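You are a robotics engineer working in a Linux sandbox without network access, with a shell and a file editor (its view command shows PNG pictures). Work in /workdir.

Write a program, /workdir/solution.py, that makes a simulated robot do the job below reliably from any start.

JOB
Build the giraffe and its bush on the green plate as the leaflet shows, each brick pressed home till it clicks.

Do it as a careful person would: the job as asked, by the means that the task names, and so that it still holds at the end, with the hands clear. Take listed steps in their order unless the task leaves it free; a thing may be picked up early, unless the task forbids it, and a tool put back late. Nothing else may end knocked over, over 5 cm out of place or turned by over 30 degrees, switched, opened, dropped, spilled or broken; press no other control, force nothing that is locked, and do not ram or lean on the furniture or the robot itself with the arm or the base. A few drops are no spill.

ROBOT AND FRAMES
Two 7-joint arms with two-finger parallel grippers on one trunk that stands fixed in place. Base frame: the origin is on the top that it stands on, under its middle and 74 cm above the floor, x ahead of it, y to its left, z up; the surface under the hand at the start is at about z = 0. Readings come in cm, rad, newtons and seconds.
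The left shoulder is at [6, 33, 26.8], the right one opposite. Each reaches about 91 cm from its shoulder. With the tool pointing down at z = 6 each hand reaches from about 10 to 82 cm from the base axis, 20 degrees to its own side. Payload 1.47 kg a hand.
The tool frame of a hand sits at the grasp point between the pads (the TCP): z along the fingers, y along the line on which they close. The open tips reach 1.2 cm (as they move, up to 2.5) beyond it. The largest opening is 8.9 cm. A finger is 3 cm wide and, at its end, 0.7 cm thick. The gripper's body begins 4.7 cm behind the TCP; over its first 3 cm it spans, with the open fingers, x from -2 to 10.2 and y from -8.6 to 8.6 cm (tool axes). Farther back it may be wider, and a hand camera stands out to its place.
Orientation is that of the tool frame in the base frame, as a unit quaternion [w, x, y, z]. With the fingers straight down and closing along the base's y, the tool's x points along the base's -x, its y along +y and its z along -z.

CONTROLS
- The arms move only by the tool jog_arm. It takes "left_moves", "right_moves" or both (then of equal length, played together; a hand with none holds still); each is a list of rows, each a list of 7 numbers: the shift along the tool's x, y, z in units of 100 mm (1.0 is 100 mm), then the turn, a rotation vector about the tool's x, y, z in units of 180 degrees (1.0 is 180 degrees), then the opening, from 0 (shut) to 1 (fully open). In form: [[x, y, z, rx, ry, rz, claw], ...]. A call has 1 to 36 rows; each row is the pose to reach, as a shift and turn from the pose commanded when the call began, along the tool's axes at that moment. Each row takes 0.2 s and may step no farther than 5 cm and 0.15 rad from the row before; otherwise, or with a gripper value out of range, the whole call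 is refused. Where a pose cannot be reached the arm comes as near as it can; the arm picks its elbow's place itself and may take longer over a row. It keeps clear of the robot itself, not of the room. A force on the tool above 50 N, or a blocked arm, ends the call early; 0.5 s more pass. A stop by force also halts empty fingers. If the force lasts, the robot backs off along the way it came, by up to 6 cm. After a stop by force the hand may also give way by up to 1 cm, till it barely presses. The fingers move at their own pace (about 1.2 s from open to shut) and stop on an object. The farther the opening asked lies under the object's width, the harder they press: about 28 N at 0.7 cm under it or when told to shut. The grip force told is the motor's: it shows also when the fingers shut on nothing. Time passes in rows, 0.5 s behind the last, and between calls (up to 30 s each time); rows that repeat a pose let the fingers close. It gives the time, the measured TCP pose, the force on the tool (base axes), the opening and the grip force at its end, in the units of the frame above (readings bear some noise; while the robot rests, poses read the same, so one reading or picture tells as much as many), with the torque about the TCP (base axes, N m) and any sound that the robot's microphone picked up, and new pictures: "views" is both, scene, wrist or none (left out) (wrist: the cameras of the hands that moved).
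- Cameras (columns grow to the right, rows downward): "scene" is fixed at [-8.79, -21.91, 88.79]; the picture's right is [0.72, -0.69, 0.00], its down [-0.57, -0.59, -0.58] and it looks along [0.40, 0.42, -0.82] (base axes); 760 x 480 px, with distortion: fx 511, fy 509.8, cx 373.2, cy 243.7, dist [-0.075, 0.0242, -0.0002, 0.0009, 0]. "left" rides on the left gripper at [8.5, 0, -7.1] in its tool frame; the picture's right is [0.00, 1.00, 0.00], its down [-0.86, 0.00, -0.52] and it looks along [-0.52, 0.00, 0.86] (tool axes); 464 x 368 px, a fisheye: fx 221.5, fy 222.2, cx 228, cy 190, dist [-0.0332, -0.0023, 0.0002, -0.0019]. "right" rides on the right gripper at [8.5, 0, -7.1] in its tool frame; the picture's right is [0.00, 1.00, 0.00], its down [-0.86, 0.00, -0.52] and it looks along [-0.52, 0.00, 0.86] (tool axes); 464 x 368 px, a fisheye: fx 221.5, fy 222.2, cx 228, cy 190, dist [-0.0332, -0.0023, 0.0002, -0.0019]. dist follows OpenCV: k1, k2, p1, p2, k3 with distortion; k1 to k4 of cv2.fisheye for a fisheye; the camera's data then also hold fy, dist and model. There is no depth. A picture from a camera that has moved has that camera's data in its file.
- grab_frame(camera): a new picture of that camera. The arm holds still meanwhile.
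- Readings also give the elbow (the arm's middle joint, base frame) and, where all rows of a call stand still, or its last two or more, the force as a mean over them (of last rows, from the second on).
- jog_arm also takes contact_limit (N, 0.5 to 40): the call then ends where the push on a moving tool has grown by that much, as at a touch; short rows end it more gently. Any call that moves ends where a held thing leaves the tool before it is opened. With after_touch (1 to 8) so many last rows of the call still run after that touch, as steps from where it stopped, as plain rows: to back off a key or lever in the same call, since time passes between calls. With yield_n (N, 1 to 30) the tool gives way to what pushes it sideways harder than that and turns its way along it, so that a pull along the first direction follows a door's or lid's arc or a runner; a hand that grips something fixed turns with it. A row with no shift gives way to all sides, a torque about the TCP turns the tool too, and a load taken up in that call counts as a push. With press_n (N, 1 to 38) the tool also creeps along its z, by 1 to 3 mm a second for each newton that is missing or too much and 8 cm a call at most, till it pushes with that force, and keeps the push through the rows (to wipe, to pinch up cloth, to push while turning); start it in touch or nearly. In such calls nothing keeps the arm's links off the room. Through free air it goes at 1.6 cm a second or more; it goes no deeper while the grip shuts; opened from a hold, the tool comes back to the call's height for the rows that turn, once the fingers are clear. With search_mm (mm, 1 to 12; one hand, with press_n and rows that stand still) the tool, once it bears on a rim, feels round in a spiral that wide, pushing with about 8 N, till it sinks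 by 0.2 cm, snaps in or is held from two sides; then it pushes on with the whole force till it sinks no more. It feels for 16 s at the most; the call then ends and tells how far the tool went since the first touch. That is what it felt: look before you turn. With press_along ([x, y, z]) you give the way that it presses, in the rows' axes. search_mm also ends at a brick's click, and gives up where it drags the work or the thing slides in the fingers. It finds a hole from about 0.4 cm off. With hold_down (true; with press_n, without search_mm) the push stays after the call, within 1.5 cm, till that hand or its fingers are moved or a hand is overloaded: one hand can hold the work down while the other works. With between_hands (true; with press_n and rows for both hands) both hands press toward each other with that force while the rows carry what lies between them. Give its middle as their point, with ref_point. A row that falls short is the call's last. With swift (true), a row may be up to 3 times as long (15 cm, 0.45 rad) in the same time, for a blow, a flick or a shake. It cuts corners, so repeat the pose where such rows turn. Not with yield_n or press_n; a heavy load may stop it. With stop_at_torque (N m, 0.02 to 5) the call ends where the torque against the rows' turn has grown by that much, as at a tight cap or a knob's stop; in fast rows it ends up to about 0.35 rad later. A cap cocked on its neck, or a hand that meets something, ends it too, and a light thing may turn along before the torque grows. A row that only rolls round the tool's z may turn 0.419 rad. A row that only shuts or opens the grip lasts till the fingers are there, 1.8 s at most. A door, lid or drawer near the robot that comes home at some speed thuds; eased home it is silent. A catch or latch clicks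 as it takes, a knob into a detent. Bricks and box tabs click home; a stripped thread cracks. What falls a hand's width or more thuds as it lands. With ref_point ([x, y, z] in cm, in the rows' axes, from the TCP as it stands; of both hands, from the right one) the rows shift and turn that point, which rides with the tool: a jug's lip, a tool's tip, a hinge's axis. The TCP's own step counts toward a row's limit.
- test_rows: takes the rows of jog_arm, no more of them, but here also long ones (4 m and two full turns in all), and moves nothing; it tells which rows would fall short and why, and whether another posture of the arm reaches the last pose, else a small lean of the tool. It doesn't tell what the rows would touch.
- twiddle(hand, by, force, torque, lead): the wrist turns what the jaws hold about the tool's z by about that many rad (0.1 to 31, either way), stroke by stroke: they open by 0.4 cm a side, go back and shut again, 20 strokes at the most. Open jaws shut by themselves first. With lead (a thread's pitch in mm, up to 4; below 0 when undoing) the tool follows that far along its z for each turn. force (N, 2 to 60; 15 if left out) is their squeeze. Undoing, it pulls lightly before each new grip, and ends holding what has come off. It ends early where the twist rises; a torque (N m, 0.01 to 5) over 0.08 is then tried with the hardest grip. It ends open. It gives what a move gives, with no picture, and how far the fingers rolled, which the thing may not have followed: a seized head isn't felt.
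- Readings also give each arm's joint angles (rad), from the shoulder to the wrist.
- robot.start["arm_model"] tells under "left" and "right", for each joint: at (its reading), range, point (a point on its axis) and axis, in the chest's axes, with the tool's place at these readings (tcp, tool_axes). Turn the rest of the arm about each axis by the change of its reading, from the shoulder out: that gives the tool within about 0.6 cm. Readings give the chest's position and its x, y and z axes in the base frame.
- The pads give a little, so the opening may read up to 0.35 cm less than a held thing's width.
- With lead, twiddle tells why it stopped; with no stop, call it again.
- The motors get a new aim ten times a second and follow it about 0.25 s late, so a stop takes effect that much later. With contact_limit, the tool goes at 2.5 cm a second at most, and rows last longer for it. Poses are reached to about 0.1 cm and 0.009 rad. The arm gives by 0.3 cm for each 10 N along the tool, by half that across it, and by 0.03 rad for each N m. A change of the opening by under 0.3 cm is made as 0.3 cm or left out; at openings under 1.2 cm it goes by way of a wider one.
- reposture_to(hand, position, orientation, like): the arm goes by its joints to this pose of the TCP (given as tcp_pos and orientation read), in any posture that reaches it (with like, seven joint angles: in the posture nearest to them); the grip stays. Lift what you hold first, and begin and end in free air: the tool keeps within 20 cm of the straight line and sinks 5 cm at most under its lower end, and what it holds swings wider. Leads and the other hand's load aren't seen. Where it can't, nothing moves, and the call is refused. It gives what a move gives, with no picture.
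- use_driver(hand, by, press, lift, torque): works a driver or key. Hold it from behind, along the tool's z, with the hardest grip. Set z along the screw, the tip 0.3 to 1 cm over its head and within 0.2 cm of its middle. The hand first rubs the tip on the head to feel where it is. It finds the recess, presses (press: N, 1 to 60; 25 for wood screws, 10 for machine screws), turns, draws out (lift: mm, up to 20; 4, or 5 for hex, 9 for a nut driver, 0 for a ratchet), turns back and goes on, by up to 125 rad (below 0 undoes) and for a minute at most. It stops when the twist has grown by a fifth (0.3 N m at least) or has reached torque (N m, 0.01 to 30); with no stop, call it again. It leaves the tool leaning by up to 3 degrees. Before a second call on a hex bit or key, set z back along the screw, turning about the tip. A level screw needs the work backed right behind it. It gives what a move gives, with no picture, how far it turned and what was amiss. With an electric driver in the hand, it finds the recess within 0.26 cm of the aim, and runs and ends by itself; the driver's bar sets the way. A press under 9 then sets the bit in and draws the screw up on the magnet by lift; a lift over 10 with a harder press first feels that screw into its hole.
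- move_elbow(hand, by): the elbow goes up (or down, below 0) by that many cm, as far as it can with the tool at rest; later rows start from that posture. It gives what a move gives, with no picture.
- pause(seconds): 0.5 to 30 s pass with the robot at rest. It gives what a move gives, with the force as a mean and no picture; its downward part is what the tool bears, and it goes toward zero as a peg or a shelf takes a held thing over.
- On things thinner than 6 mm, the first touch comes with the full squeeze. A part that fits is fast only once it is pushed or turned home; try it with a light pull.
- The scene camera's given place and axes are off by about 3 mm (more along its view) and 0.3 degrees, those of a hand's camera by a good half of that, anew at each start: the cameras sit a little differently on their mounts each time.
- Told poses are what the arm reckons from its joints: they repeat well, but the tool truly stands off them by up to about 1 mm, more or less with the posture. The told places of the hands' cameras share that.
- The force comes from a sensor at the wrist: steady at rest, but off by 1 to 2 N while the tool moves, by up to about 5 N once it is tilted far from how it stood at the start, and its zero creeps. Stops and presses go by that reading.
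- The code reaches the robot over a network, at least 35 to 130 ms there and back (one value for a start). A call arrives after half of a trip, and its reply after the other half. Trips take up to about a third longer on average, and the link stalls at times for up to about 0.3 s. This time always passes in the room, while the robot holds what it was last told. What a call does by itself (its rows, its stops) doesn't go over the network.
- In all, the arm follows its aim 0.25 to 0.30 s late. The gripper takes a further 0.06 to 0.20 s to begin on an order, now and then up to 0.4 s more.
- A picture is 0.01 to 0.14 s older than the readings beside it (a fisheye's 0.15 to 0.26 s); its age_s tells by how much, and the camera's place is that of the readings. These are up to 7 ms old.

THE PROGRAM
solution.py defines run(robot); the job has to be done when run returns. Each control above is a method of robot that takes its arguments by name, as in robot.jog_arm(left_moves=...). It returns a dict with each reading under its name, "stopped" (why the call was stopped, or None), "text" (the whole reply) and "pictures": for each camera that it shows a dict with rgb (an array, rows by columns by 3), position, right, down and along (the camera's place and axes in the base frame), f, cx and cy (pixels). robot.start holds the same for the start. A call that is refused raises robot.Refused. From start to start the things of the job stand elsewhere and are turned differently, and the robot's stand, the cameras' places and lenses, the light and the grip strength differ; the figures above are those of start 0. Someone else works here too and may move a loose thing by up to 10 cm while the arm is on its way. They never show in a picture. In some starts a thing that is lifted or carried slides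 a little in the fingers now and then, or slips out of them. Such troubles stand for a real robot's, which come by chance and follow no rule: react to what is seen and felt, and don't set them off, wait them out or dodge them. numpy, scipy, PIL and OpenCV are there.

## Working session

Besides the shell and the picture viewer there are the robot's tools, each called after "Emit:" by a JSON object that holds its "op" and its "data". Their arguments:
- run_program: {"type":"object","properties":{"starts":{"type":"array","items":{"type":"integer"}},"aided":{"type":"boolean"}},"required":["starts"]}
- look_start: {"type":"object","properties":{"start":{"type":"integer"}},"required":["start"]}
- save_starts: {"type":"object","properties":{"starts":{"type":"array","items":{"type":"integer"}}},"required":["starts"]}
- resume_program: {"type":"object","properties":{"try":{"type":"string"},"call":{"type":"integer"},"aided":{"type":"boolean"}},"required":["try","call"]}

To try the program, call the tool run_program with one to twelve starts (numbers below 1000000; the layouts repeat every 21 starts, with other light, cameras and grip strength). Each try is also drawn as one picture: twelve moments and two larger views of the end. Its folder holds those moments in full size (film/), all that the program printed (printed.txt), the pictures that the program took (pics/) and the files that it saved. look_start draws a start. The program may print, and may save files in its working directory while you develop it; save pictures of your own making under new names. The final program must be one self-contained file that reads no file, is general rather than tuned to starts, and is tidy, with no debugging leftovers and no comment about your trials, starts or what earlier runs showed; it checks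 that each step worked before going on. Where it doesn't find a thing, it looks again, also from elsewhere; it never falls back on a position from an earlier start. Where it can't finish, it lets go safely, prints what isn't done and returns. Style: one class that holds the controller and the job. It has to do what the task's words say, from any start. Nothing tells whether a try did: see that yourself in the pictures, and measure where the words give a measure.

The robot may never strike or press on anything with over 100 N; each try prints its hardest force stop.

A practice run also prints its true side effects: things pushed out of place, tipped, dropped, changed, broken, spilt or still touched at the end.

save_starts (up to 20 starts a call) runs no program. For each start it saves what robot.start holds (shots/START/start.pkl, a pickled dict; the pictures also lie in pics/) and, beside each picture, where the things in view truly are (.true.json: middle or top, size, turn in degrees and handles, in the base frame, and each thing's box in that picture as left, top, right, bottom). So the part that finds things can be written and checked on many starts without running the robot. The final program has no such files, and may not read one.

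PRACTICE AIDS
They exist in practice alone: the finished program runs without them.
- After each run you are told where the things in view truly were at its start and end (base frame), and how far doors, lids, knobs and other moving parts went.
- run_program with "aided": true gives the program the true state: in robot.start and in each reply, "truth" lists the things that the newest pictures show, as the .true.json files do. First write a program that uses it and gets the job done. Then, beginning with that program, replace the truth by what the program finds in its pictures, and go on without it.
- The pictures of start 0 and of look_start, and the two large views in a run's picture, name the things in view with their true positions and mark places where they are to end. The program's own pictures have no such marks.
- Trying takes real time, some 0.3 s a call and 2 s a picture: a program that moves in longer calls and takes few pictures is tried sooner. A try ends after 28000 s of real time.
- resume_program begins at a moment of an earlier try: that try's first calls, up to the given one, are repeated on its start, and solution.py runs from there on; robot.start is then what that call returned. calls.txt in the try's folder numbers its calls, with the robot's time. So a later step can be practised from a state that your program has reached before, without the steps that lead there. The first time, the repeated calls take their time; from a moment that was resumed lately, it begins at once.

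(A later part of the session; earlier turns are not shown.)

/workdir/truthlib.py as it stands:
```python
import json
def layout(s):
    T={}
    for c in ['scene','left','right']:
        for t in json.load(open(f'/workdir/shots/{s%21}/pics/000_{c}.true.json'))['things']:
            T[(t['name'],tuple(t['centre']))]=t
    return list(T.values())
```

```bash
cd /workdir; cat src/40_motion.py src/50_plan.py
```

```text
    # ------------------------------------------------------------------ moving

    def tool(self, hand=None):
        return self.told_tool(self.reply, hand or self.hand)

    def attitude(self, heading, pitch=0.0, roll=0.0):
        """Fingers down and the camera's side toward heading; pitch swings the fingers that way, roll to the left."""
        return self.pose(turn=Rotation.from_euler("ZYX", [heading, -pitch, np.pi + roll]).as_rotvec())

    def stance(self, hand, pose):
        """A tool pose as seen from its shoulder: radius, bearing, height, twist of the wrist, pitch, roll."""
        x, y, z = pose[:3, 3] - SHOULDERS[hand]
        bearing = np.arctan2(y, x)
        return np.array([np.hypot(x, y), bearing, z, self.wrap(self.yaw(pose) - bearing),
                         np.arcsin(np.clip(pose[2, 0], -1, 1)), np.arctan2(-pose[2, 1], -pose[2, 2])])

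    def stance_pose(self, hand, radius, bearing, height, twist=0.0, pitch=0.0, roll=0.0):
        place = SHOULDERS[hand] + [radius * np.cos(bearing), radius * np.sin(bearing), height]
        return self.pose(place) @ self.attitude(bearing + twist, pitch, roll)

    def present_stance(self, hand):
        """The hand's stance, with the twist counted the way round that the wrist has turned."""
        stance, wrist = self.stance(hand, self.tool(hand)), SIDES[hand] * self.reply[hand + "_joint angles"][6]
        stance[3] = wrist + self.wrap(stance[3] - wrist)
        return stance

    def sweep(self, hand, stances):
        """Poses, a row apart, that lead through these stances."""
        poses = []
        for a, b in zip(stances, stances[1:]):
            radius, bearing, height, twist, *lean = b - a
            count = int(np.ceil(max(np.linalg.norm([radius, height, bearing * max(a[0], b[0])]) / 3.5,
                                    np.linalg.norm([bearing + twist, *lean]) / 0.125) - 0.02))
            poses += [self.stance_pose(hand, *a + (b - a) * step / count) for step in range(1, count + 1)]
        return poses or [self.stance_pose(hand, *stances[-1])]

    def straight(self, start, goal, step=2.0):
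        """Poses, a row apart, along a straight way."""
        shift, turn = self.between(start, goal)
        count = int(max(np.linalg.norm(shift) / step, np.linalg.norm(turn) / 0.1)) + 1
        return [start @ self.pose(shift * row / count, turn * row / count) for row in range(1, count + 1)]

    def rows(self, hand, poses):
        claw = min(1.0, self.gaps[hand] / FULL_GAP)
        return {hand + "_moves": [[*map(float, np.r_[shift / 10, turn / np.pi]), float(claw)]
                                  for shift, turn in (self.between(self.aims[hand], pose) for pose in poses)]}

    def jog(self, hand, poses, **options):
        """One call that moves through poses, in touch with something or not."""
        self.reply = self.robot.jog_arm(**self.rows(hand, poses), **options)
        self.aims[hand] = self.tool(hand) if self.reply["stopped"] else poses[-1]
        self.clicks += self.reply["text"].count("click")
        self.check_hold()

    def move(self, hand, poses, picture=False, **options):
        """Moves through free air and checks that the hand got there."""
        poses = list(poses) + [poses[-1]] * 2 * picture
        for first in range(0, len(poses), 36):
            part = poses[first:first + 36]
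            if picture and first + 36 >= len(poses):
                options["views"] = "wrist"
            self.jog(hand, part, **options)
            shift, turn = self.between(part[-1], self.tool(hand))
            share = 0.25 if np.linalg.norm(shift) < 0.3 and np.linalg.norm(turn) < 0.02 else 1.0
            self.aims[hand] = part[-1] @ self.pose(share * shift, share * turn)
            if self.reply["stopped"] or np.linalg.norm(shift) > 0.7 or np.linalg.norm(turn) > 0.06:
                raise RuntimeError(f"the {hand} hand did not get through: {self.reply['stopped'] or 'out of reach'}")

    def load(self):
        """The force on the working hand, less what it read in free air."""
        return self.reply[self.hand + "_force"] - self.rest

    def go(self, goal, step=2.0, **options):
        """Moves the working hand straight to goal."""
        self.move(self.hand, self.straight(self.aims[self.hand], goal, step), **options)

    def check_hold(self):
        if self.held and (self.reply[self.hand + "_finger_gap"] < 0.9 or "left the tool" in (self.reply["stopped"] or "")):
            self.dropped.append(self.held)
            self.held = None
            raise RuntimeError("the brick has slipped out of the fingers")

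    def set_gap(self, gap):
        self.gaps[self.hand] = gap
        self.jog(self.hand, [self.aims[self.hand]] * 2)
        return self.reply[self.hand + "_finger_gap"]

    def view(self, hand):
        """What the hand's camera shows now."""
        if hand not in self.reply.get("pictures", {}):
            self.reply = {**self.reply, **self.robot.grab_frame(camera=hand)}
        return self.make_view(self.reply, hand)

    def obstacles(self, but=None, steps=None):
        """Points on all that a hand has to keep clear of, with the model as it is or after so many steps (-1: none)."""
        things = self.standing(steps) + [(brick.shape, brick.pose) for brick in self.bricks if brick is not but]
        points = [self.carry(pose, shape.skin) for shape, pose in things]
        for foot, radius in ((SHOULDERS["left"], 7.7), (SHOULDERS["right"], 7.7), (np.zeros(3), 6.0)):
            points += [self.ring(foot + [0, 0, z], radius, 48 if z < 6 else 24)[:, :3] for z in range(1, 30, 2)]
        if self.leaflet is not None:
            ridge = [LEAFLET_RIDGE, 0, LEAFLET_HEIGHT]
            profile = np.vstack([np.linspace([-0.5, 0, 0], ridge, 20), np.linspace(ridge, [LEAFLET_DEPTH, 0, 0], 12)])
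            across = np.linspace([0, -LEAFLET_WIDTH / 2 - 0.5, 0], [0, LEAFLET_WIDTH / 2 + 0.5, 0], 22)
            points.append(self.carry(self.leaflet, (profile[:, None] + across).reshape(-1, 3)))
        return np.vstack(points)

    def hand_boxes(self, gap, load=None):
        """The gripper's boxes, its body with a margin, and a box round the brick that it carries."""
        boxes = self.gripper_boxes(gap)
        boxes[8:] += [[-0.4] * 3, [0.4] * 3]
        if load is not None:
            corners = self.carry(load.pose, load.shape.corners)
            boxes = np.vstack([boxes, [[corners.min(0), corners.max(0)]]])
        return boxes

    def clearance(self, poses, boxes, points):
        """How near the hand comes, at any of these poses, to the points or the table."""
        least, corners = 3.0, self.box_corners(boxes).reshape(-1, 3)
        low, high = corners.min(0) - least, corners.max(0) + least
        for pose in poses:
            local = self.within(pose, points)
            local = local[((local > low) & (local < high)).all(1)][:, None]
            apart = np.linalg.norm(np.maximum(np.maximum(boxes[:, 0] - local, local - boxes[:, 1]), 0), axis=2)
            least = min(apart.min(initial=least), self.carry(pose, corners)[:, 2].min())
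            if least <= 0:
                break
        return least

    def reaches(self, hand, poses):
        """Whether the arm can follow these poses from where it is."""
        return "fall short" not in self.robot.test_rows(**self.rows(hand, poses))["text"]

    def route(self, hand, goal, inner, outer):
        """The lowest free way to goal that swings round the shoulder between two radii; None if there is none."""
        start, end = self.present_stance(hand), self.stance(hand, goal)
        points = self.obstacles()
        boxes = self.hand_boxes(max(self.gaps[hand], self.reply[hand + "_finger_gap"]), self.held)
        at_start, at_goal = (self.clearance([pose], boxes, points) for pose in (self.tool(hand), goal))
        ways = [[start, end]] if np.linalg.norm(self.between(self.tool(hand), goal)[0]) < 3 else []
        lowest = max(start[2], end[2])
        if np.linalg.norm(self.tool(hand)[:2, 3] - goal[:2, 3]) > 8:
            lowest = max(lowest, max(place[2, 3] + shape.top for shape, place in self.model()) + 4.5)
        for height in np.r_[np.arange(lowest, 33, 3.5), 37.0]:
            ways.append([start, *([np.clip(radius, inner, outer), bearing, height, *turns]
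                                  for radius, bearing, _, *turns in (start, end)), end])
        for way in ways if at_goal > 0 else []:
            poses = self.sweep(hand, np.array(way))
            if self.clearance(poses, boxes, points) >= max(0.05, min(1.5, at_start - 0.2, at_goal - 0.2)):
                return poses[:-1] + [goal]
        return None

    def follow(self, hand, poses, then=(), picture=True):
        """Follows a way stretch by stretch, with the elbow kept up; False where the arm would fall short."""
        stops = [*range(len(poses) - 6, 0, -14)][::-1] + [len(poses)]
        for first, last in zip([0] + stops, stops):
            if abs(self.reply[hand + "_joint angles"][2]) > 0.3:
                self.reply = self.robot.move_elbow(hand=hand, by=30)
                self.check_hold()
            final = last == len(poses)
            if not self.reaches(hand, poses[first:last] + list(then) * final):
                return False
            self.move(hand, poses[first:last], picture and final)
        return True

    def travel(self, hand, goal, then=(), picture=True):
        """Takes a hand to goal; False if it finds no way there, or could not go on from there to then."""
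        self.use(hand)
        for inner, outer in ((24, 58), (18, 66), (34, 34)):
            way = self.route(hand, goal, inner, outer)
            if way and self.follow(hand, way, then, picture):
                return True
            if way and np.linalg.norm(self.between(self.tool(hand), goal)[0]) < 22 and inner == 24:
                break
        return False

    def hover(self, hand, pose, height, picture=True):
        """Takes a hand over a pose that it is to go down to; notes the pose if it is beyond reach."""
        arrived = self.travel(hand, self.raised(pose, height), [pose], picture)
        if not arrived:
            self.beyond_reach.append((hand, pose))
        return arrived

    def parking(self, hand):
        return self.stance_pose(hand, 42, 1.45 * SIDES[hand], 37)

    def park(self):
        if not self.travel(self.hand, self.parking(self.hand), picture=False):
            raise RuntimeError(f"the {self.hand} hand finds no way aside")

    def use(self, hand):
        """Makes this the hand at work, with the other one out of its way."""
        if hand != self.hand:
            self.park()
        self.hand = hand

    # ---------------------------------------------------------------- planning

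    def grasp_pose(self, brick, heading, pitch, shift, width):
        """The tool pose with the pads on a brick that stands on the table, shifted along heading."""
        height = 0.7 * np.cos(pitch) + max(0.62, 0.3 + 1.6 * abs(np.sin(pitch)))
        middle = brick.pose[:3, 3] + [shift * np.cos(heading), shift * np.sin(heading), height]
        return self.pose(middle) @ self.attitude(heading, pitch) @ self.pose([0, 0, 0.7 - self.tip(width)])

    def square_headings(self, brick):
        """The headings at which the pads lie flat on a brick's sides."""
        count = 24 if brick.shape.name == "1x1 round" else max(2, brick.shape.twins)
        return self.yaw(brick.pose) + np.arange(count) * 2 * np.pi / count

    def strain(self, hand, pose):
        """What a pose costs the arm; infinite where it is plainly out of reach."""
        radius, bearing, _, twist = self.stance(hand, pose)[:4]
        wrist = radius - 27 * pose[:2, 2] @ [np.cos(bearing), np.sin(bearing)]
        across = np.hypot(pose[0, 3] - SHOULDERS[hand][0], pose[1, 3] + SHOULDERS[hand][1])
        if abs(twist) > MAX_TWIST or abs(bearing) > 1.75 or not 19 < wrist < 67 or across < 19:
            return np.inf
        for other, failed in self.beyond_reach:
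            if other == hand and np.abs(pose - failed)[:3, 3].max() < 0.8 and np.abs(pose - failed)[:3, :3].max() < 0.14:
                return np.inf
        return 0.6 * abs(twist) + 1.5 * max(0, 22.5 - wrist) + 0.4 * max(0, wrist - 52) + 8 * max(0, abs(twist) - 2.5)

    def effort(self, hand, pose):
        """What it costs to bring a hand to a pose."""
        if hand != self.hand:
            return 22.0
        start, end = self.present_stance(hand), self.stance(hand, pose)
        apart = np.hypot(*(self.tool()[:2, 3] - pose[:2, 3]))
        return 0.05 * apart + 0.6 * abs(end[3] - start[3]) + 3 * (apart > 3 or abs(end[3] - start[3]) > 0.3)

    def grasp(self, hand, brick, points, heading, pitch=0.0, shift=0.0):
        """A way to take a brick, with its cost; None if the hand has no room for it."""
        width = 2 * brick.shape.half[1]
        pose = self.grasp_pose(brick, heading, pitch, shift, width)
        strain = self.strain(hand, pose)
        if strain == np.inf:
            return None
        own = self.within(pose, self.carry(brick.pose, brick.shape.skin))
        span = 2 * np.abs(own[np.abs(own[:, 0]) < 2.2, 1]).max()
        if self.clearance([pose], self.hand_boxes(width), points) < 0.1:
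            return None
        for slack, cost in ((1.5, 0), (1.0, 1), (0.6, 3)):
            gap = min(span + slack, FULL_GAP)
            room = self.clearance([pose, self.raised(pose, 1.5), self.raised(pose, 4)], self.hand_boxes(gap), points)
            if room > 0.17:
                cost += strain + self.effort(hand, pose) + 6 * max(0, 0.6 - room)
                return Record(hand=hand, brick=brick, pose=pose, gap=gap, cost=cost)
        return None

    def support(self, slot):
        """The middle of the studs that bear a slot's brick, on the plate."""
        studs = np.vstack([self.carry(place, shape.studs) for shape, place in self.model()])
        local = self.within(slot.place, studs)
        return studs[(np.abs(local[:, :2]) < slot.shape.half).all(1) & (np.abs(local[:, 2]) < 1)].mean(0)

    def seats(self, hand, slot, hold):
        """The costs and tool poses that bring a brick held like that into a slot, the best first."""
        points, boxes = self.obstacles(), self.hand_boxes(2 * slot.shape.half[1] + 0.7)
        seats, support = [], self.carry(self.plate, self.support(slot))
        for twin in range(slot.shape.twins):
            place = self.spun(slot.place, twin * 2 * np.pi / slot.shape.twins)
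            seat = self.plate @ place @ np.linalg.inv(hold)
            cost = self.strain(hand, seat) + 3 * np.hypot(*(seat[:3, 3] - support)[:2])
            if cost < np.inf and self.clearance([self.raised(seat, z) for z in (0.3, 2, PLACE_HOVER)], boxes, points) > 0.2:
                turn = abs(self.stance(hand, seat)[3] - self.present_stance(hand)[3])
                seats.append(Record(cost=cost + 0.3 * turn, tool=seat, place=place))
        return sorted(seats, key=lambda seat: seat.cost)

    def direct_grasps(self, slot, bricks):
        """The grasps from which a brick can go straight into the slot."""
        for hand, brick in product(SIDES, bricks):
            points = self.obstacles(but=brick)
            for heading, shift in product(self.square_headings(brick), (0, -0.7, 0.7)):
                if shift and brick.shape.half[0] > 1 and brick.shape.name != "2x3":
                    continue
                grasp = self.grasp(hand, brick, points, heading, shift=shift)
                if grasp:
                    upright = brick.pose
                    if len(brick.shape.studs) == 1:
                        upright = self.spun(upright, heading - self.yaw(upright))
                    grasp.hold = np.linalg.inv(grasp.pose) @ upright
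                    for seat in self.seats(hand, slot, grasp.hold):
                        yield Record(**{**vars(grasp), "cost": grasp.cost + seat.cost, "seat": seat.tool})

    def rough_grasps(self, bricks, steps=None):
        """The grasps, also leaning or askew, that serve to set a brick down somewhere handier."""
        for hand, brick in product(SIDES, bricks):
            square = self.square_headings(brick)[::3 if len(brick.shape.studs) == 1 else 1]
            bearing, points = self.stance(hand, brick.pose)[1], self.obstacles(brick, steps)
            for heading in [*square, *(bearing + np.radians([0, -20, 20, -40, 40]))]:
                askew = 0 if brick.shape.form == "round" else np.abs(self.wrap(square - heading)).min()
                grasps = (self.grasp(hand, brick, points, heading, np.radians(pitch), shift) for pitch, shift in LEANS)
                for grasp in islice(filter(None, grasps), 3):
                    lean = abs(self.stance(hand, grasp.pose)[4]) + 0.3 * np.hypot(*(grasp.pose - brick.pose)[:2, 3])
                    grasp.cost += 16 + 5 * lean + 9 * askew + 10 * (askew > 0.65)
                    grasp.hold, grasp.seat = np.linalg.inv(grasp.pose) @ brick.pose, None
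                    yield grasp

    def plan_grasp(self, slot, bricks, detours):
        """How to get one of these bricks: directly, by way of a better place, or after moving a neighbour."""
        neighbours = [other for other in self.bricks if all(other is not brick for brick in bricks)
                      and any(np.linalg.norm(other.pose[:3, 3] - brick.pose[:3, 3]) < 8 for brick in bricks)]
        grasps = list(self.direct_grasps(slot, bricks))
        if all(grasp.cost > 16 + 10 * detours for grasp in grasps):
            grasps += self.rough_grasps(bricks)
        return min(grasps or self.rough_grasps(neighbours), default=None,
                   key=lambda grasp: grasp.cost + 10 * detours * (grasp.seat is None))

    def free_spots(self):
        """Tool poses that set the held brick down with room round it, the handiest first."""
        points, outline = self.obstacles(steps=len(self.slots)), cv2.convexHull(np.float32(self.table))
        size, spots = np.linalg.norm(self.held.shape.half), []
        for place in product(np.arange(8, 50, 1.5), np.arange(-60, 60, 1.5)):
            if cv2.pointPolygonTest(outline, place, True) > -1:
                apart = np.linalg.norm(points[:, :2] - place, axis=1) - size
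                room = (apart - np.clip(points[:, 2] - 2, 0, 6)).min()
                radius = min(np.linalg.norm(place - shoulder[:2]) for shoulder in SHOULDERS.values())
                if room > 0.8 and radius > 21:
                    spots.append((0.06 * np.linalg.norm(place - self.tool()[:2, 3]) + 2 * max(0, 3 - room)
                                  + 0.5 * max(0, 25 - radius), place))
        pitch = np.arctan2(*(self.held.pose[[0, 2], 2] * [1, -1]))
        boxes = self.hand_boxes(self.reply[self.hand + "_finger_gap"] + 1.5)
        for (_, place), twist in product(sorted(spots)[:40], (0, 0.8, -0.8, 1.6, -1.6)):
            tool = self.attitude(self.stance(self.hand, self.pose([*place, 0]))[1] + twist, pitch)
            tool[:3, 3] = [*place, 0.05] - self.carry(tool, self.held.pose[:3, 3])
            if self.strain(self.hand, tool) < 6 and self.clearance([tool], boxes, points) > 0.25:
                yield tool

    def is_handy(self, spot):
        """Whether the held brick, set down from there, could go straight into the next slot of its kind."""
        brick = Record(shape=self.held.shape, pose=self.flat(spot @ self.held.pose))
        slot = next((slot for slot in self.slots[len(self.built):] if slot.shape is brick.shape), None)
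        if slot is not self.slots[len(self.built)]:
            return True
        return any(grasp.cost - self.effort(grasp.hand, grasp.pose) < 10 for grasp in self.direct_grasps(slot, [brick]))
```

```bash
cd /workdir; cat src/60_job.py
```

```text
    # ----------------------------------------------------------------- looking

    def look(self):
        """Takes in the working hand's picture; gives the view and the model's fit in it."""
        view = self.view(self.hand)
        load = [(self.held.shape, view.tool @ self.held.pose)] if self.held else []
        scene = self.without(view, load)
        fit = self.find_model(scene)
        if fit and (self.plate is None or self.range(view, fit.pose) < 1.5 * view.eye[2, 3] + 4):
            self.plate = self.flat(fit.pose)
        if not self.held:
            self.note_bricks(scene)
        return view, fit

    def survey(self, radius=36.0):
        """Looks over the whole table with both hands, finds all things anew and parks the hands."""
        replies = []
        for hand in sorted(SIDES, key=lambda hand: SIDES[hand] * self.tool(hand)[1, 3]):
            self.gaps[hand] = FULL_GAP
            stance = self.present_stance(hand)
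            for bearing in (-1.0, -0.4, 0.3, 1.0):
                goal = np.array([radius, bearing * SIDES[hand], SURVEY_HEIGHT, 0, 0, 0])
                risen = np.r_[stance[:2], max(stance[2], SURVEY_HEIGHT), stance[3:]]
                self.move(hand, self.sweep(hand, [stance, risen, goal]), picture=True)
                replies.append((hand, self.reply))
                stance = self.present_stance(hand)
            self.move(hand, self.straight(self.tool(hand), self.parking(hand), 3.5))
            if self.leaflet is None:
                self.calibrate(hand, [reply for _, reply in replies[-4:]])
        views = [self.make_view(reply, hand) for hand, reply in replies]
        self.bricks, self.leaflet = [], self.find_leaflet(views)
        fits = [(fit.score - 0.01 * self.range(view, fit.pose), fit.pose)
                for view, fit in zip(views, map(self.find_model, views)) if fit]
        if not fits or self.leaflet is None:
            raise RuntimeError("the plate or the leaflet is not to be seen")
        self.plate = self.flat(max(fits, key=lambda fit: fit[0])[1])
        if not self.built:
            self.plate = max(self.plate, self.spun(self.plate, np.pi), key=lambda plate: min(
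                np.linalg.norm(self.carry(plate, [3.2, 1.6, 0]) - shoulder) for shoulder in SHOULDERS.values()))
        self.hand = min(SIDES, key=lambda hand: np.linalg.norm(self.plate[:3, 3] - SHOULDERS[hand]))
        for view in views:
            self.note_bricks(view)
        places = [brick.pose[:2, 3] for brick in self.bricks if brick.seen > 1]
        self.table = np.vstack([self.table, *places, self.carry(self.plate, self.shapes["plate"].corners)[:, :2]])

    def look_at(self, place, heights):
        """Looks at a place from the first of these heights to which a hand finds a way."""
        hands = sorted(SIDES, key=lambda hand: np.linalg.norm(place - SHOULDERS[hand]) - 25 * (hand == self.hand))
        for hand, height, twist in product([self.hand] if self.held else hands, heights, (0, 1.2, -1.2)):
            radius, bearing = self.stance(hand, self.pose(place))[:2]
            if self.travel(hand, self.stance_pose(hand, np.clip(radius, 22, 62), bearing, height, twist)):
                return self.look()
        raise RuntimeError("no hand finds a way to look there")

    def look_for_model(self):
        """Finds the model in the hand's picture or, failing that, from high above."""
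        if self.look()[1] is None and self.look_at(self.plate[:3, 3], (SURVEY_HEIGHT,))[1] is None:
            self.leaflet = None
            raise RuntimeError("the plate is not where it was")

    def find_bricks(self, slot):
        """The loose bricks for a slot; looks closer at doubtful ones and then everywhere while there is none."""
        visited, radii = [], [30.0, 44.0]
        while True:
            alike = [brick for brick in self.bricks if brick.colour == slot.colour]
            fitting = [brick for brick in alike if brick.shape is slot.shape and brick.seen > 1]
            doubtful = [brick for brick in alike if (brick.range > 27 or brick.seen < 2)
                        and all(np.linalg.norm(brick.pose[:3, 3] - place) > 2 for place in visited)]
            if fitting:
                return fitting
            if doubtful:
                brick = min(doubtful, key=lambda brick: brick.merit - (brick.shape is slot.shape))
                visited.append(brick.pose[:3, 3])
                self.look_at(brick.pose[:3, 3], (12, 20, 30) if brick.seen > 1 else (30,))
            elif radii:
                self.survey(radii.pop(0))
                visited = []
            else:
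                raise LookupError(f"no {slot.colour} {slot.shape.name} brick is to be found")

    def fit_held(self, view):
        """Measures where between the pads the brick sits; its depth in them is known better from the grasp."""
        shape, last = self.held.shape, self.held.pose
        frame, turn = self.pose(last[:3, 3]), self.pose(-last[:3, 3]) @ last
        spread = [0.2, 0.03, 2e-3, 1e-3, 1e-3, 0.1 if shape.name == "2x2 round" else 1e-3]
        fits = [self.fit(view, view.tool @ frame @ self.pose([shift, 0, 0]),
                         lambda pose: self.visible_edges(view, pose, [(shape, turn)], [], view.clear),
                         spread, (4, 2.5, 1.5, 1.5)) for shift in (0, -0.35, 0.35)]
        fits[0].score += 0.08
        best = max(fits, key=lambda fit: fit.score)
        self.held.score = best.score
        self.held.pose = np.linalg.inv(view.tool) @ best.pose @ turn
        if best.score < 0.35 or abs(self.held.pose[0, 3] - last[0, 3]) > 0.25:
            raise RuntimeError("the brick has slid in the fingers")

    # ------------------------------------------------------ taking and placing

    def pick(self, plan):
        """Takes a brick by the grasp that plan gives, once a picture from just over it has confirmed that grasp."""
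        for _ in range(20):
            grasp = plan()
            if grasp is None:
                break
            self.use(grasp.hand)
            self.gaps[self.hand] = grasp.gap
            shift, turn = self.between(self.tool(), self.raised(grasp.pose, PICK_HOVER))
            if np.linalg.norm(shift) < 2.5 and np.linalg.norm(turn) < 0.3 and grasp.brick.clock >= self.reply["clock"]:
                self.take(grasp)
                return grasp
            if self.hover(self.hand, grasp.pose, PICK_HOVER):
                self.look()
                if any(brick is grasp.brick for brick in self.bricks):
                    grasp.brick.seen = 1
        return None

    def fetch(self, slot):
        """Gets a brick for the slot into a hand, held so that it can go there."""
        for detours in range(5):
            grasp = self.pick(lambda: self.plan_grasp(slot, self.find_bricks(slot), detours))
            if grasp is None:
                break
            if grasp.seat is not None:
                return
            self.set_down()
        raise RuntimeError(f"no hand can get at a {slot.colour} {slot.shape.name} brick")

    def hemmed_in(self):
        """The loose bricks that the growing model will put out of reach before their turn comes."""
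        for brick in self.bricks:
            turn = max((step for step, slot in enumerate(self.slots)
                        if slot.colour == brick.colour and slot.shape is brick.shape), default=0)
            if turn > len(self.built) and brick.seen > 1 and np.linalg.norm((brick.pose - self.plate)[:3, 3]) < 17:
                if len(list(islice(self.rough_grasps([brick], turn), 5))) < 5:
                    yield brick

    def clear_site(self):
        """Moves such bricks away while there is room to take them."""
        for _ in range(3):
            if not self.pick(lambda: min(self.rough_grasps(list(self.hemmed_in())), default=None,
                                         key=lambda grasp: grasp.cost)):
                break
            self.set_down()

    def take(self, grasp):
        self.go(self.raised(grasp.pose, 2.4), 1.5)
        self.go(grasp.pose, 0.5, contact_limit=8)
        gap, width = self.set_gap(0), 2 * grasp.brick.shape.half[1]
        self.forget([grasp.brick])
        if gap < width - 0.4 or (gap > width + 0.12 and grasp.seat is not None):
            self.let_go(grasp.gap)
            self.look()
            raise RuntimeError("the fingers did not close on the brick's sides")
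        hold = np.linalg.inv(self.tool()) @ grasp.pose @ grasp.hold
        if grasp.seat is not None:
            hold = self.pose([hold[0, 3], 0, hold[2, 3]], Rotation.from_matrix(grasp.hold[:3, :3]).as_rotvec())
        self.held = Record(colour=grasp.brick.colour, shape=grasp.brick.shape, pose=hold)
        self.go(self.raised(self.tool(), PICK_HOVER))

    def let_go(self, gap, rise=PICK_HOVER):
        """Opens the fingers and rises, ending with a picture."""
        self.held = None
        self.set_gap(min(gap, FULL_GAP))
        self.go(self.raised(self.tool(), rise), 1.5, picture=True)

    def set_down(self):
        """Stands the held brick on a free spot."""
        gap, spots = self.reply[self.hand + "_finger_gap"], list(islice(self.free_spots(), 40))
        for spot in chain(islice(filter(self.is_handy, spots), 6), spots[:6]):
            if self.hover(self.hand, spot, PICK_HOVER, picture=False):
                self.go(self.raised(spot, 1.0))
                self.jog(self.hand, self.straight(self.tool(), self.raised(spot, -0.15), 0.15), contact_limit=4)
                self.bricks.append(Record(colour=self.held.colour, shape=self.held.shape, merit=0, seen=2, range=99,
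                                          pose=self.flat(spot @ self.held.pose), clock=-1))
                self.let_go(gap + 1.5)
                self.look()
                return
        raise RuntimeError("there is no free spot to set the brick down")

    def aim(self, place):
        """The tool pose that seats the held brick at a place on the plate, from one picture of both."""
        self.fit_held(self.view(self.hand))
        view, fit = self.look()
        if fit is None:
            return None
        return self.pose(self.carry(fit.pose, place[:3, 3]), [0, 0, self.yaw(fit.pose @ place)]) @ np.linalg.inv(self.held.pose)

    def hover_over(self, slot):
        """Brings the held brick over its slot, wherever the plate is now; gives the place and the seat."""
        for _ in range(5):
            seat = next((seat for seat in self.seats(self.hand, slot, self.held.pose)
                         if self.hover(self.hand, seat.tool, PLACE_HOVER)), None)
            if seat is None:
                raise RuntimeError("the brick cannot go to its place as it is held")
            tool = self.aim(seat.place)
            if tool is None:
                if self.look_at(self.plate[:3, 3], (SURVEY_HEIGHT,))[1] is None:
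                    break
            elif np.linalg.norm(tool[:3, 3] - seat.tool[:3, 3]) < 1.2:
                return seat.place, tool
        raise RuntimeError("the plate is not where it was")

    def aside(self, slot):
        """A small shift away from the bricks that stand beside a slot."""
        away = np.zeros(3)
        for other in self.built:
            apart = slot.place[:3, 3] - other.place[:3, 3]
            if abs(apart[2]) < 0.5 and np.linalg.norm(apart) < 2.1 * slot.shape.half[0]:
                away += apart / np.linalg.norm(apart)
        return self.pose(self.plate[:3, :3] @ away * 0.25)

    def line_up(self, place, seat):
        """Corrects by sight, just over the studs, till the brick stands true over its place."""
        for _ in range(4):
            self.go(self.raised(seat, PLACE_NEAR), 0.5, picture=True)
            last, seat = seat, self.aim(place)
            shift, turn = self.between(last, last if seat is None else seat)
            if seat is None or np.linalg.norm(shift) > 0.8:
                break
            if np.linalg.norm(shift[:2]) < 0.15 and np.linalg.norm(turn) < 0.015:
                return seat
        raise RuntimeError("the brick does not come to stand over its place")

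    def inward(self, tool):
        """The level direction from a tool pose to the working hand's shoulder."""
        return np.r_[(SHOULDERS[self.hand] - tool[:3, 3])[:2] / self.stance(self.hand, tool)[0], 0]

    def touch(self, level):
        """Comes down from free air to about that tool pose; gives the height at which it meets something."""
        self.rest = np.array(self.reply[self.hand + "_force"])
        for heights in ((0.35, 0.1, -0.12), (-0.24,), (-0.36,), (-0.5,), (-0.7,)):
            self.jog(self.hand, [self.raised(level, height) for height in heights])
            if self.load()[2] > 1.6:
                return self.tool()[2, 3]
        raise RuntimeError("there is nothing where the hand is to press")

    def rub(self, level):
        """Rubs the brick lightly to and fro on the studs, so that it drops into their lead-in."""
        depths = np.linspace(0.04, 0.22, len(RUB))
        lean = ARM_LEAN * self.inward(level) - [0, 0, 1]
        self.jog(self.hand, [self.raised(level, 0.2)] * 2 + [self.pose(depth * lean) @ level @ self.pose([*shift, 0])
                                                            for shift, depth in zip(RUB, depths)])

    def press(self, most):
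        """Presses straight down till it clicks or the force is at its most; gives how far the hand sank.

        The arm gives outward under the push, so each step leans inward and also
        yields to the sideways force that is left. At the end the push is taken off.
        """
        hand, clicks, start = self.hand, self.clicks, self.tool()
        self.trace = []
        for _ in range(16):
            force, off = self.load(), (self.tool() - start)[:3, 3]
            self.trace.append((*force, *off, self.clicks - clicks))
            if self.clicks > clicks or force[2] > most or off[2] < -0.8:
                break
            depth = 0.25 if force[2] < most - 5 else 0.12
            step = np.r_[0.012 * force[:2] - 0.6 * off[:2], -depth] + ARM_LEAN * depth * self.inward(start)
            self.jog(hand, self.straight(self.aims[hand], self.pose(step) @ self.aims[hand], 0.14))
        self.jog(hand, self.straight(self.aims[hand], self.tool(), 0.5))
        return start[2, 3] - self.tool()[2, 3]

    def tamp(self, slot):
        """Lets go of a brick that has found the studs and presses it with the finger tips over its supports.

        Gives how far it sank.
        """
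        grip, clicks, sunk = self.tool(), self.clicks, {}
        self.let_go(2 * slot.shape.half[1] + 0.8, 3.0)
        spots = [slot.shape.studs.mean(0) if slot.shape.form == "slope" else self.within(slot.place, self.support(slot))]
        if slot.shape.name == "2x6":
            spots = [[0, 0], [-2 * PITCH, 0], [2 * PITCH, 0]]
        reach = self.tip(self.set_gap(0))
        for force, (number, spot) in product(TAMP_FORCES, enumerate(spots)):
            if self.clicks == clicks:
                level = grip.copy()
                level[:3, 3] = self.carry(self.plate @ slot.place, [*spot[:2], LAYER + STUD_HEIGHT + reach + 0.2])
                self.go(self.raised(level, 0.8), 1.0)
                self.touch(level)
                sunk[number] = sunk.get(number, 0) + self.press(force)
                self.go(self.raised(level, 0.8))
        self.set_gap(2 * slot.shape.half[1] + 0.8)
        return max(sunk.values(), default=0.0)

    def find_studs(self, place, seat):
        """Sets the held brick into the lead-in of its studs; gives the tool's height on top of them.

        A first touch beside the place tells how high the brick stands on top of
        the studs, and with that how deep it sits in the fingers.
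        """
        seat = self.line_up(place, seat)
        top = self.touch(self.pose(self.plate[:3, 1] * 0.22 + [0, 0, ON_STUDS]) @ seat)
        lower = np.clip(top - seat[2, 3] - ON_STUDS, -0.4, 0.4)
        if abs(lower) > 0.08:
            self.held.pose = self.pose([-0.6 * lower, 0, lower]) @ self.held.pose
            seat = self.line_up(place, seat @ self.pose([0.6 * lower, 0, -lower]))
        for offset in SEARCH:
            self.rub(self.pose([0, 0, top - seat[2, 3]]) @ seat @ self.pose([*offset, 0]))
            if self.tool()[2, 3] < top - 0.05:
                return top
            top = max(top, self.tool()[2, 3])
            seat = self.line_up(place, seat)
        raise RuntimeError("the brick does not find the studs")

    def place(self, slot):
        """Presses the held brick home in its slot."""
        place, seat = self.hover_over(slot)
        aside, clicks, gap = self.aside(slot), self.clicks, 2 * slot.shape.half[1] + 0.8
        above, near = aside @ self.raised(seat, PLACE_HOVER - 0.5), aside @ self.raised(seat, PLACE_NEAR)
        self.move(self.hand, self.straight(self.tool(), above, 1) + self.straight(above, near, 0.5), contact_limit=6)
        top = self.find_studs(place, seat)
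        if self.clicks == clicks:
            self.press(HELD_FORCE)
        held, grip = self.held, self.tool()
        if self.clicks == clicks and top - grip[2, 3] + self.tamp(slot) < 0.3 and self.clicks == clicks:
            self.go(self.raised(grip, 3.0))
            self.go(grip, 0.5, contact_limit=8)
            self.set_gap(0)
            self.held = held
            raise RuntimeError("the brick does not go home")
        self.built.append(slot)
        self.let_go(gap, PLACE_HOVER + 1 if self.held else 2.5)
        self.look()

    def is_workable(self, plate, margin):
        """Whether one hand or the other can bring every brick that is left to its slot on a plate at that pose."""
        points, boxes = self.obstacles(steps=-1), self.hand_boxes(4.0)
        for slot in self.slots[len(self.built):]:
            place, twins = plate @ slot.place, max(2, slot.shape.twins)
            seats = [self.pose(place[:3, 3] + [0, 0, 3.1]) @ self.attitude(self.yaw(place) + turn * 2 * np.pi / twins)
                     for turn in range(twins)]
            if min(self.stance(hand, place)[0] for hand in SIDES) < 21.7 + margin or not any(
                    self.strain(hand, seat) < 5 and self.clearance([seat], boxes, points) > 0.3
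                    for hand, seat in product(SIDES, seats)):
                return False
        return True

    def plate_shifts(self):
        """Shifts of the plate, the shortest first, over free table to where it can be built on."""
        points, half = self.within(self.plate, self.obstacles(steps=-1)), self.shapes["plate"].half
        points, outline = points[points[:, 2] < 3, :2], cv2.convexHull(np.float32(self.table))

        def room(shift):
            return np.linalg.norm(np.maximum(np.abs(points - shift @ self.plate[:2, :2]) - half, 0), axis=1).min()

        shifts = sorted(map(np.array, product(np.arange(-15.0, 15.1, 1.5), repeat=2)), key=np.linalg.norm)
        for need, shift in product((1.5, 0.3), shifts[1:]):
            if (cv2.pointPolygonTest(outline, tuple(self.plate[:2, 3] + shift), True) > 0 and room(shift) > need
                    and all(room(share * shift) > 0.1 for share in (0.2, 0.4, 0.6, 0.8))
                    and self.is_workable(self.pose([*shift, 0]) @ self.plate, 1.3)):
                yield self.pose([*shift, 0])

    def drag_poses(self, shift):
        """Hands and tool poses with the shut finger tips on the plate's free studs, the handiest first."""
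        points, boxes, found = self.obstacles(), self.hand_boxes(0.0), []
        spots = self.carry(self.plate, [[x, y, PLATE + STUD_HEIGHT] for x in (-4.8, -2.4, 0, 2.4, 4.8) for y in (-3.2, 0, 3.2)])
        others = self.obstacles(steps=-1)
        for hand, spot, twist, pitch in product(SIDES, spots, (0, 1.0, -1.0), (0, -0.3, -0.55)):
            pose = self.pose(spot + [0, 0, 1.5 * abs(np.sin(pitch))])
            pose = pose @ self.attitude(self.stance(hand, pose)[1] + twist, pitch) @ self.pose([0, 0, -self.tip(0)])
            cost = max(self.strain(hand, pose), self.strain(hand, shift @ pose)) + 22 * (hand != self.hand)
            if cost < np.inf and min(self.clearance([self.raised(pose, 0.5)], boxes, points),
                                     self.clearance([self.raised(shift @ pose, 0.5)], boxes, others)) > 0.3:
                found.append((cost + 4 * abs(pitch) + 0.3 * np.linalg.norm(spot - self.plate[:3, 3]), hand, pose))
        return [(hand, pose) for _, hand, pose in sorted(found, key=lambda entry: entry[0])]

    def shift_plate(self):
        """Slides the plate, with the finger tips pressed on it, to where the hands can build on it."""
        shift = next(self.plate_shifts(), None)
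        for hand, pose in [] if shift is None else self.drag_poses(shift)[:4]:
            self.use(hand)
            self.gaps[hand], plate = 0.0, self.plate
            if self.hover(hand, pose, PICK_HOVER):
                self.look_for_model()
                if np.abs(self.plate - plate).max() < 0.8:
                    self.go(self.raised(pose, 0.5), 1.0, contact_limit=6)
                    way = [self.tool()] * 5 + self.straight(self.tool(), shift @ self.tool(), 0.7)
                    self.jog(hand, way, press_n=DRAG_FORCE, press_along=[*map(float, -self.tool()[2, :3])])
                    self.aims[hand], self.plate = self.tool(), shift @ self.plate
                    self.let_go(4.0)
                    self.look_for_model()
                return

    def recover(self):
        """After a setback: rises, puts down what the hand still holds and looks again."""
        self.go(self.raised(self.tool(), max(0.0, min(PICK_HOVER, SURVEY_HEIGHT - self.tool()[2, 3]))), picture=True)
        self.look()
        if self.held:
            self.set_down()

    def run(self):
        setbacks = 0
        while len(self.built) < len(self.slots) and setbacks < 12:
            try:
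                if setbacks:
                    self.recover()
                if self.leaflet is None or self.plate is None:
                    self.survey()
                for slot in self.slots[len(self.built):]:
                    for _ in range(2):
                        if not self.is_workable(self.plate, 0.0):
                            self.shift_plate()
                    self.clear_site()
                    self.fetch(slot)
                    self.place(slot)
            except (RuntimeError, LookupError, self.robot.Refused) as setback:
                print("Setback:", setback)
                setbacks += 1
        self.park()


def run(robot):
    GiraffeBuilder(robot).run()
```

```bash
cd /workdir; cat e7.py; cat h.py; cat ed.py; cat t9.py t10.py
```

```text
import pickle
def run(robot):
    np.set_printoptions(precision=2,suppress=True,linewidth=200)
    B=GiraffeBuilder(robot); B.survey(); LOG=[]; rng=np.random.default_rng(int(B.plate[0,3]*100))
    def save(tag): LOG.append(dict(B.reply,tag=tag,n=len(LOG),state=dict(hand=B.hand,plate=B.plate,built=0,leaflet=B.leaflet,held=None,mounts={h:m.copy() for h,m in B.mounts.items()},bricks=[dict(vars(b),shape=b.shape.name) for b in B.bricks])))
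    def room(b): return min(np.linalg.norm((b.pose-o.pose)[:2,3]) for o in B.bricks if o is not b)
    h=B.hand
    if B.plate[1,3]>20.2:
      # finger shape
      b=max((b for b in B.bricks if b.shape.name=='2x3' or b.shape.name=='2x2' if 24<B.stance(h,b.pose)[0]<48),key=room); at=b.pose[:3,3]
      for d,pitch in ((0.85,0),(1.0,0),(1.2,0),(1.4,0),(1.6,0),(1.9,0),(2.3,0),(2.8,0),(1.2,-15)):
        for k in range(2):
            b=min(B.bricks,key=lambda b:np.linalg.norm(b.pose[:3,3]-at)); hd=min(B.square_headings(b),key=lambda a:abs(B.wrap(a-B.stance(h,b.pose)[1])))
            g=B.grasp_pose(b,hd,np.radians(pitch),0,3.17); side=1 if k==0 or True else -1
            g=g@B.pose([0,1.585+d+1.6,0]); B.gaps[h]=3.2
            if k==0: B.hover(h,g,5); B.look()
        B.go(B.raised(g,2.6)); B.jog(h,B.straight(B.aims[h],B.raised(g,-0.3 if pitch==0 else 0),0.12),contact_limit=3)
        T=B.tool(); print('finger d',d,pitch,'real d',round(np.abs(B.within(T,B.carry(b.pose,b.shape.corners))[:,1]).min()-B.reply[h+'_finger_gap']/2,2),'tip height',round(T[2,3]-B.tip(3.2),2),'stop',bool(B.reply['stopped']),B.reply[h+'_force'])
        B.go(B.raised(T,5))
    kinds=[('yellow','2x2'),('brown','1x1 round'),('yellow','2x2 slope'),('lime','2x2 round'),('yellow','2x3 slope'),('orange','2x2'),('yellow','2x3'),('brown','2x2'),('yellow','2x6'),('brown','1x1 round'),('yellow','2x2 slope'),('orange','2x2')]
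    done=[]
    for i,(c,k) in enumerate(kinds):
      try:
        def plan():
            bs=[b for b in B.bricks if b.colour==c and b.shape.name==k and b.seen>1 and all(np.linalg.norm(b.pose[:2,3]-p)>4 for p in done) and B.stance(h,b.pose)[0]>13]
            return min((g for g in B.rough_grasps(bs) if g.hand==h),key=lambda g:g.cost,default=None)
        if not B.pick(plan): print('skip',c,k); continue
        pts=B.obstacles(); hull=cv2.convexHull(np.float32(B.table))
        P=np.array([p for p in product(np.arange(12,45,1.),np.arange(-20,60,1.)) if cv2.pointPolygonTest(hull,p,True)>1 and 24<np.hypot(p[0]-6,p[1]-33)<48 and np.hypot(p[0]-6,p[1]+33)>24])
        allp=np.vstack([pts[:,:2]]+[np.reshape(done,(-1,2))]); p=max(P,key=lambda p:np.linalg.norm(allp-p,axis=1).min())
        if i in (5,9,10): p=B.plate[:2,3]+rng.uniform(-4,4,2)
        r,bear=B.stance(h,B.pose([*p,0]))[:2]; pitch=rng.uniform(0.8,1.0); roll=rng.choice([0,0.6,-0.6]); ok=False
        for tw in (1.5,-1.5,2.4,-2.4):
            g=B.stance_pose(h,r,bear,rng.uniform(7,11),tw,pitch,roll); g[:2,3]-=1.5*g[:2,2]
            if B.travel(h,g,picture=False): ok=True; break
        B.held=None; B.set_gap(6.5); robot.pause(seconds=1.5)
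        B.travel(h,B.stance_pose(h,np.clip(r,24,50),bear,26)); save((c,k,'high'))
        T=[t for t in B.reply['truth'] if t['name'].startswith(c.replace('lime','light')) and np.linalg.norm(np.subtract(t['centre'][:2],p))<9]
        t=min(T,key=lambda t:np.linalg.norm(np.subtract(t['centre'][:2],p)),default=None)
        print(i,c,k,ok,tw,round(roll,1),p,t and (t['name'],t['centre'],t['size'],t['foot_top_z']))
        if t: p=np.array(t['centre'][:2])
        done.append(p); r,bear=B.stance(h,B.pose([*p,0]))[:2]
        for tw in (rng.uniform(-1.5,-0.3),rng.uniform(0.3,1.5)):
            if B.travel(h,B.stance_pose(h,np.clip(r,22,55),bear,10,tw)): save((c,k,p))
      except Exception as e: print('ERR',c,k,repr(e)[:150]); B.held=None
    pickle.dump(LOG,open('log.pkl','wb'))
import pickle,glob,time,sys
exec(''.join(open(f).read() for f in sorted(glob.glob('src/[0-7]*.py'))))
np.set_printoptions(precision=3,suppress=True,linewidth=200)
_S0=pickle.load(open('shots/0/start.pkl','rb'))
def builder(): return GiraffeBuilder(Record(start=_S0))
def load(f):
    L=pickle.load(open(f,'rb')); B=builder()
    R=[(r,h) for i,r in enumerate(L[1:],1) for h in ('left','right') if h in r['pictures'] and np.linalg.norm(np.subtract(r[h+'_tcp_pos'],L[i-1][h+'_tcp_pos']))>.5]
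    for h in ('left','right'):
        W=[r for r,k in R if k==h and r[h+'_finger_gap']>8][:4]
        if W: B.calibrate(h,W)
    V=[]
    for r,h in R: V.append(B.make_view(r,h)); V[-1].truth=r.get('truth'); V[-1].rgb=r['pictures'][h]['rgb']
    return B,V
def overlay(B,v,P,size=520,pad=8,box=None,r=20):
    uv=B.project(v,P); c=(uv.max(0)+uv.min(0))/2; w=(uv.max(0)-uv.min(0)).max()+2*pad
    if box: c=np.array(box[:2]);w=box[2]
    k=size/w; M=np.array([[k,0,size/2-k*c[0]],[0,k,size/2-k*c[1]]])
    im=cv2.warpAffine(v.rgb[...,::-1].astype(np.uint8),M,(size,size),flags=cv2.INTER_CUBIC)
    for p in uv: cv2.circle(im,tuple(np.int32((M@[*p,1])*16)),r,(255,0,255),-1,cv2.LINE_AA,4)
    return im
def sheet(ims,n,name='v/a.png'):
    ims=ims+[ims[0]*0]*(-len(ims)%n); cv2.imwrite(name,np.vstack([np.hstack(ims[i:i+n]) for i in range(0,len(ims),n)]))
def bgr(v): return v.rgb[...,::-1].astype(np.uint8).copy()
def outline(im,m,c=(255,0,255)):
    cv2.drawContours(im,cv2.findContours(m.astype(np.uint8),cv2.RETR_LIST,cv2.CHAIN_APPROX_NONE)[0],-1,c,1); return im

from truthlib import layout
def kind(n):
    c='lime' if 'light' in n else n.split()[0]
    k='plate' if 'plate' in n else ('2x2 round' if c=='lime' else '1x1 round') if 'round' in n else {'two':'2x2','three':'2x3','six':'2x6'}[n.split()[1].split('-')[2]]+(' slope' if 'slope' in n else '')
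    return c,k
def tpose(B,t): return B.pose([*t['centre'][:2],t['foot_top_z'][0]],[0,0,np.radians(t['yaw'])])
def startview(s):
    r=pickle.load(open(f'shots/{s}/start.pkl','rb')); B=builder(); B.calibrate('right',[r]); v=B.make_view(r,'right'); v.truth=layout(s); return B,v
def lastrun(s=None,k=-1): return sorted(glob.glob('runs/*_start%s'%('*' if s is None else s)))[k]
def getlog(d): return pickle.load(open(d+'/log.pkl','rb'))
def restore(r):
    B=builder(); S=r['state']; B.reply=r; B.hand=S['hand']; B.plate=S['plate']; B.built=B.slots[:S['built']]; B.leaflet=S['leaflet']; B.mounts=S['mounts']
    B.bricks=[Record(**dict(b,shape=B.shapes[b['shape']])) for b in S['bricks']]
    B.held=S['held'] and Record(colour=S['held'][0],shape=B.shapes[S['held'][1]],pose=S['held'][2]); return B
def at(L,n): return next(r for r in L if r['n']>=n)
def pview(B,r,h=None):
    h=h or B.hand; v=B.make_view(r,h); v.rgb=r['pictures'][h]['rgb']; v.truth=r.get('truth'); return v
import glob
def rep(a,b,n=1):
    hits=[f for f in glob.glob('/workdir/src/*.py') if a in open(f).read()]
    assert len(hits)==1,(hits,a[:70]); s=open(hits[0]).read(); assert n is None or s.count(a)==n,(s.count(a),a[:70]); open(hits[0],'w').write(s.replace(a,b))
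def meth(name,new):
    import re
    for f in glob.glob('/workdir/src/*.py'):
        s=open(f).read(); m=re.search(r'(    @staticmethod\n)?    def '+name+r'\(.*?(?=\n    (?:@|def |# -)|\n\ndef |\Z)',s,re.S)
        if m: open(f,'w').write(s[:m.start()]+(new.strip('\n')+'\n' if new else '')+s[m.end()+(0 if new else 1):]); return
    raise KeyError(name)
from h import *
import sys
def setup(s):
    B=builder(); T=layout(s)
    for t in T:
        c,k=kind(t['name'])
        if k=='plate': B.plate=tpose(B,t)
        else: B.bricks.append(Record(colour=c,shape=B.shapes[k],pose=tpose(B,t),seen=2,merit=2,range=17,clock=0))
    B.table=np.vstack([b.pose[:2,3] for b in B.bricks]+[B.carry(B.plate,B.shapes['plate'].corners)[:,:2]])
    B.leaflet=LEAF[s]
    B.plate=max(B.plate,B.spun(B.plate,np.pi),key=lambda p:min(np.linalg.norm(B.carry(p,[3.2,1.6,0])-q) for q in SHOULDERS.values()))
    B.hand=min(SIDES,key=lambda h:np.linalg.norm(B.plate[:3,3]-SHOULDERS[h]))
    return B
import os
if not os.path.exists('leaf.pkl'):
    LEAF={}
    for s in range(21):
        B,v=startview(s); LEAF[s]=B.find_leaflet([v]); print(s,None if LEAF[s] is None else (LEAF[s][:2,3],np.degrees(B.yaw(LEAF[s]))))
    pickle.dump(LEAF,open('leaf.pkl','wb'))
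LEAF=pickle.load(open('leaf.pkl','rb'))
if __name__=='__main__':
  for s in range(21):
    B=setup(s); t0=time.time(); w=B.is_workable(B.plate,0); w2=B.is_workable(B.spun(B.plate,np.pi),0)
    sh=None if w else next(B.plate_shifts(),None); D=[] if sh is None else B.drag_poses(sh)
    print(s,B.plate[:2,3],w,w2,None if sh is None else sh[:2,3],len(D),D and (D[0][0],B.stance(*D[0]).round(1)),round(time.time()-t0,1))
from t9 import *
import copy
def sim(s,seed,pert):
    B=setup(s); rng=np.random.default_rng(seed); log=[]
    hull=cv2.convexHull(np.float32(B.table))
    n=0
    while n<2:
        p=rng.uniform([5,-40],[45,60]); pts=B.obstacles()
        if cv2.pointPolygonTest(hull,tuple(p),True)>-2 and np.linalg.norm(pts[:,:2]-p,axis=1).min()>3.0 and np.linalg.norm(p-B.plate[:2,3])>11:
            B.bricks.append(Record(colour='brown',shape=B.shapes['1x1 round'],pose=B.pose([*p,0]),seen=2,merit=2,range=17,clock=0)); n+=1
    if pert:
        pts=B.obstacles(steps=-1)
        for _ in range(200):
            a=rng.uniform(0,7); P=B.pose([*(rng.uniform(6,10)*np.array([np.cos(a),np.sin(a)])),0])@B.plate
            if np.linalg.norm(np.maximum(np.abs(B.within(P,pts[pts[:,2]<3])[:,:2])-B.shapes['plate'].half,0),axis=1).min()>1: B.plate=P; break
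    def put(hand,pose):
        B.hand=hand; x,y,z,w=Rotation.from_matrix(pose[:3,:3]).as_quat()
        B.reply={**B.reply,hand+'_tcp_pos':pose[:3,3],hand+'_orientation':[w,x,y,z],hand+'_joint angles':[0]*6+[SIDES[hand]*B.stance(hand,pose)[3]],hand+'_finger_gap':3.2}
    for h in sorted(SIDES,key=lambda h:h==B.hand): put(h,B.parking(h))
    for i,slot in enumerate(B.slots):
        if not B.is_workable(B.plate,0):
            sh=next(B.plate_shifts(),None); D=[] if sh is None else B.drag_poses(sh)
            if not D: log.append(f'{i}:NOSHIFT{B.plate[:2,3].round(0)}' if sh is None else f'{i}:NODRAG')
            else: B.plate=sh@B.plate; log.append(f'{i}:shift{np.linalg.norm(sh[:2,3]):.1f}p{B.stance(*D[0])[4]:.1f}')
        det=0; early=3
        while True:
            g=min(B.rough_grasps(list(B.hemmed_in())),default=None,key=lambda g:g.cost) if early else None
            if g: early-=1; det-=1; log.append('E')
            else: early=0
            g=g or B.plan_grasp(slot,[b for b in B.bricks if b.colour==slot.colour and b.shape is slot.shape],det)
            if g is None or det>4: return log+[f'{i}:DEAD{det}',[b.pose[:2,3].round(0) for b in B.bricks if b.colour==slot.colour and b.shape is slot.shape]]
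            if g.hand!=B.hand: log.append(f'{i}:{g.hand}')
            B.forget([g.brick]); put(g.hand,g.pose); B.held=Record(colour=g.brick.colour,shape=g.brick.shape,pose=g.hold)
            if g.seat is not None: put(g.hand,g.seat); B.built.append(slot); B.held=None; break
            spots=list(islice(B.free_spots(),40)); spot=next(chain(filter(B.is_handy,spots),spots),None)
            if spot is None: return log+[f'{i}:NOSPOT']
            B.bricks.append(Record(colour=g.brick.colour,shape=g.brick.shape,pose=B.flat(spot@g.hold),seen=2,merit=2,range=17,clock=0)); put(g.hand,spot); B.held=None; det+=1; log.append(f'{i}:R{np.degrees(B.stance(g.hand,g.pose)[4]):.0f}')
    return log
def job(a):
    t0=time.time(); return ' '.join(map(str,[a[0],*sim(*a),f'{time.time()-t0:.0f}s']))
if __name__=='__main__':
  import multiprocessing as mp
  pert=int(sys.argv[1]); cv2.setNumThreads(1)
  with mp.Pool(int(os.cpu_count())) as P:
    for l in P.imap(job,[(s,s+100*pert,pert) for s in range(21)]): print(l,flush=True)
```

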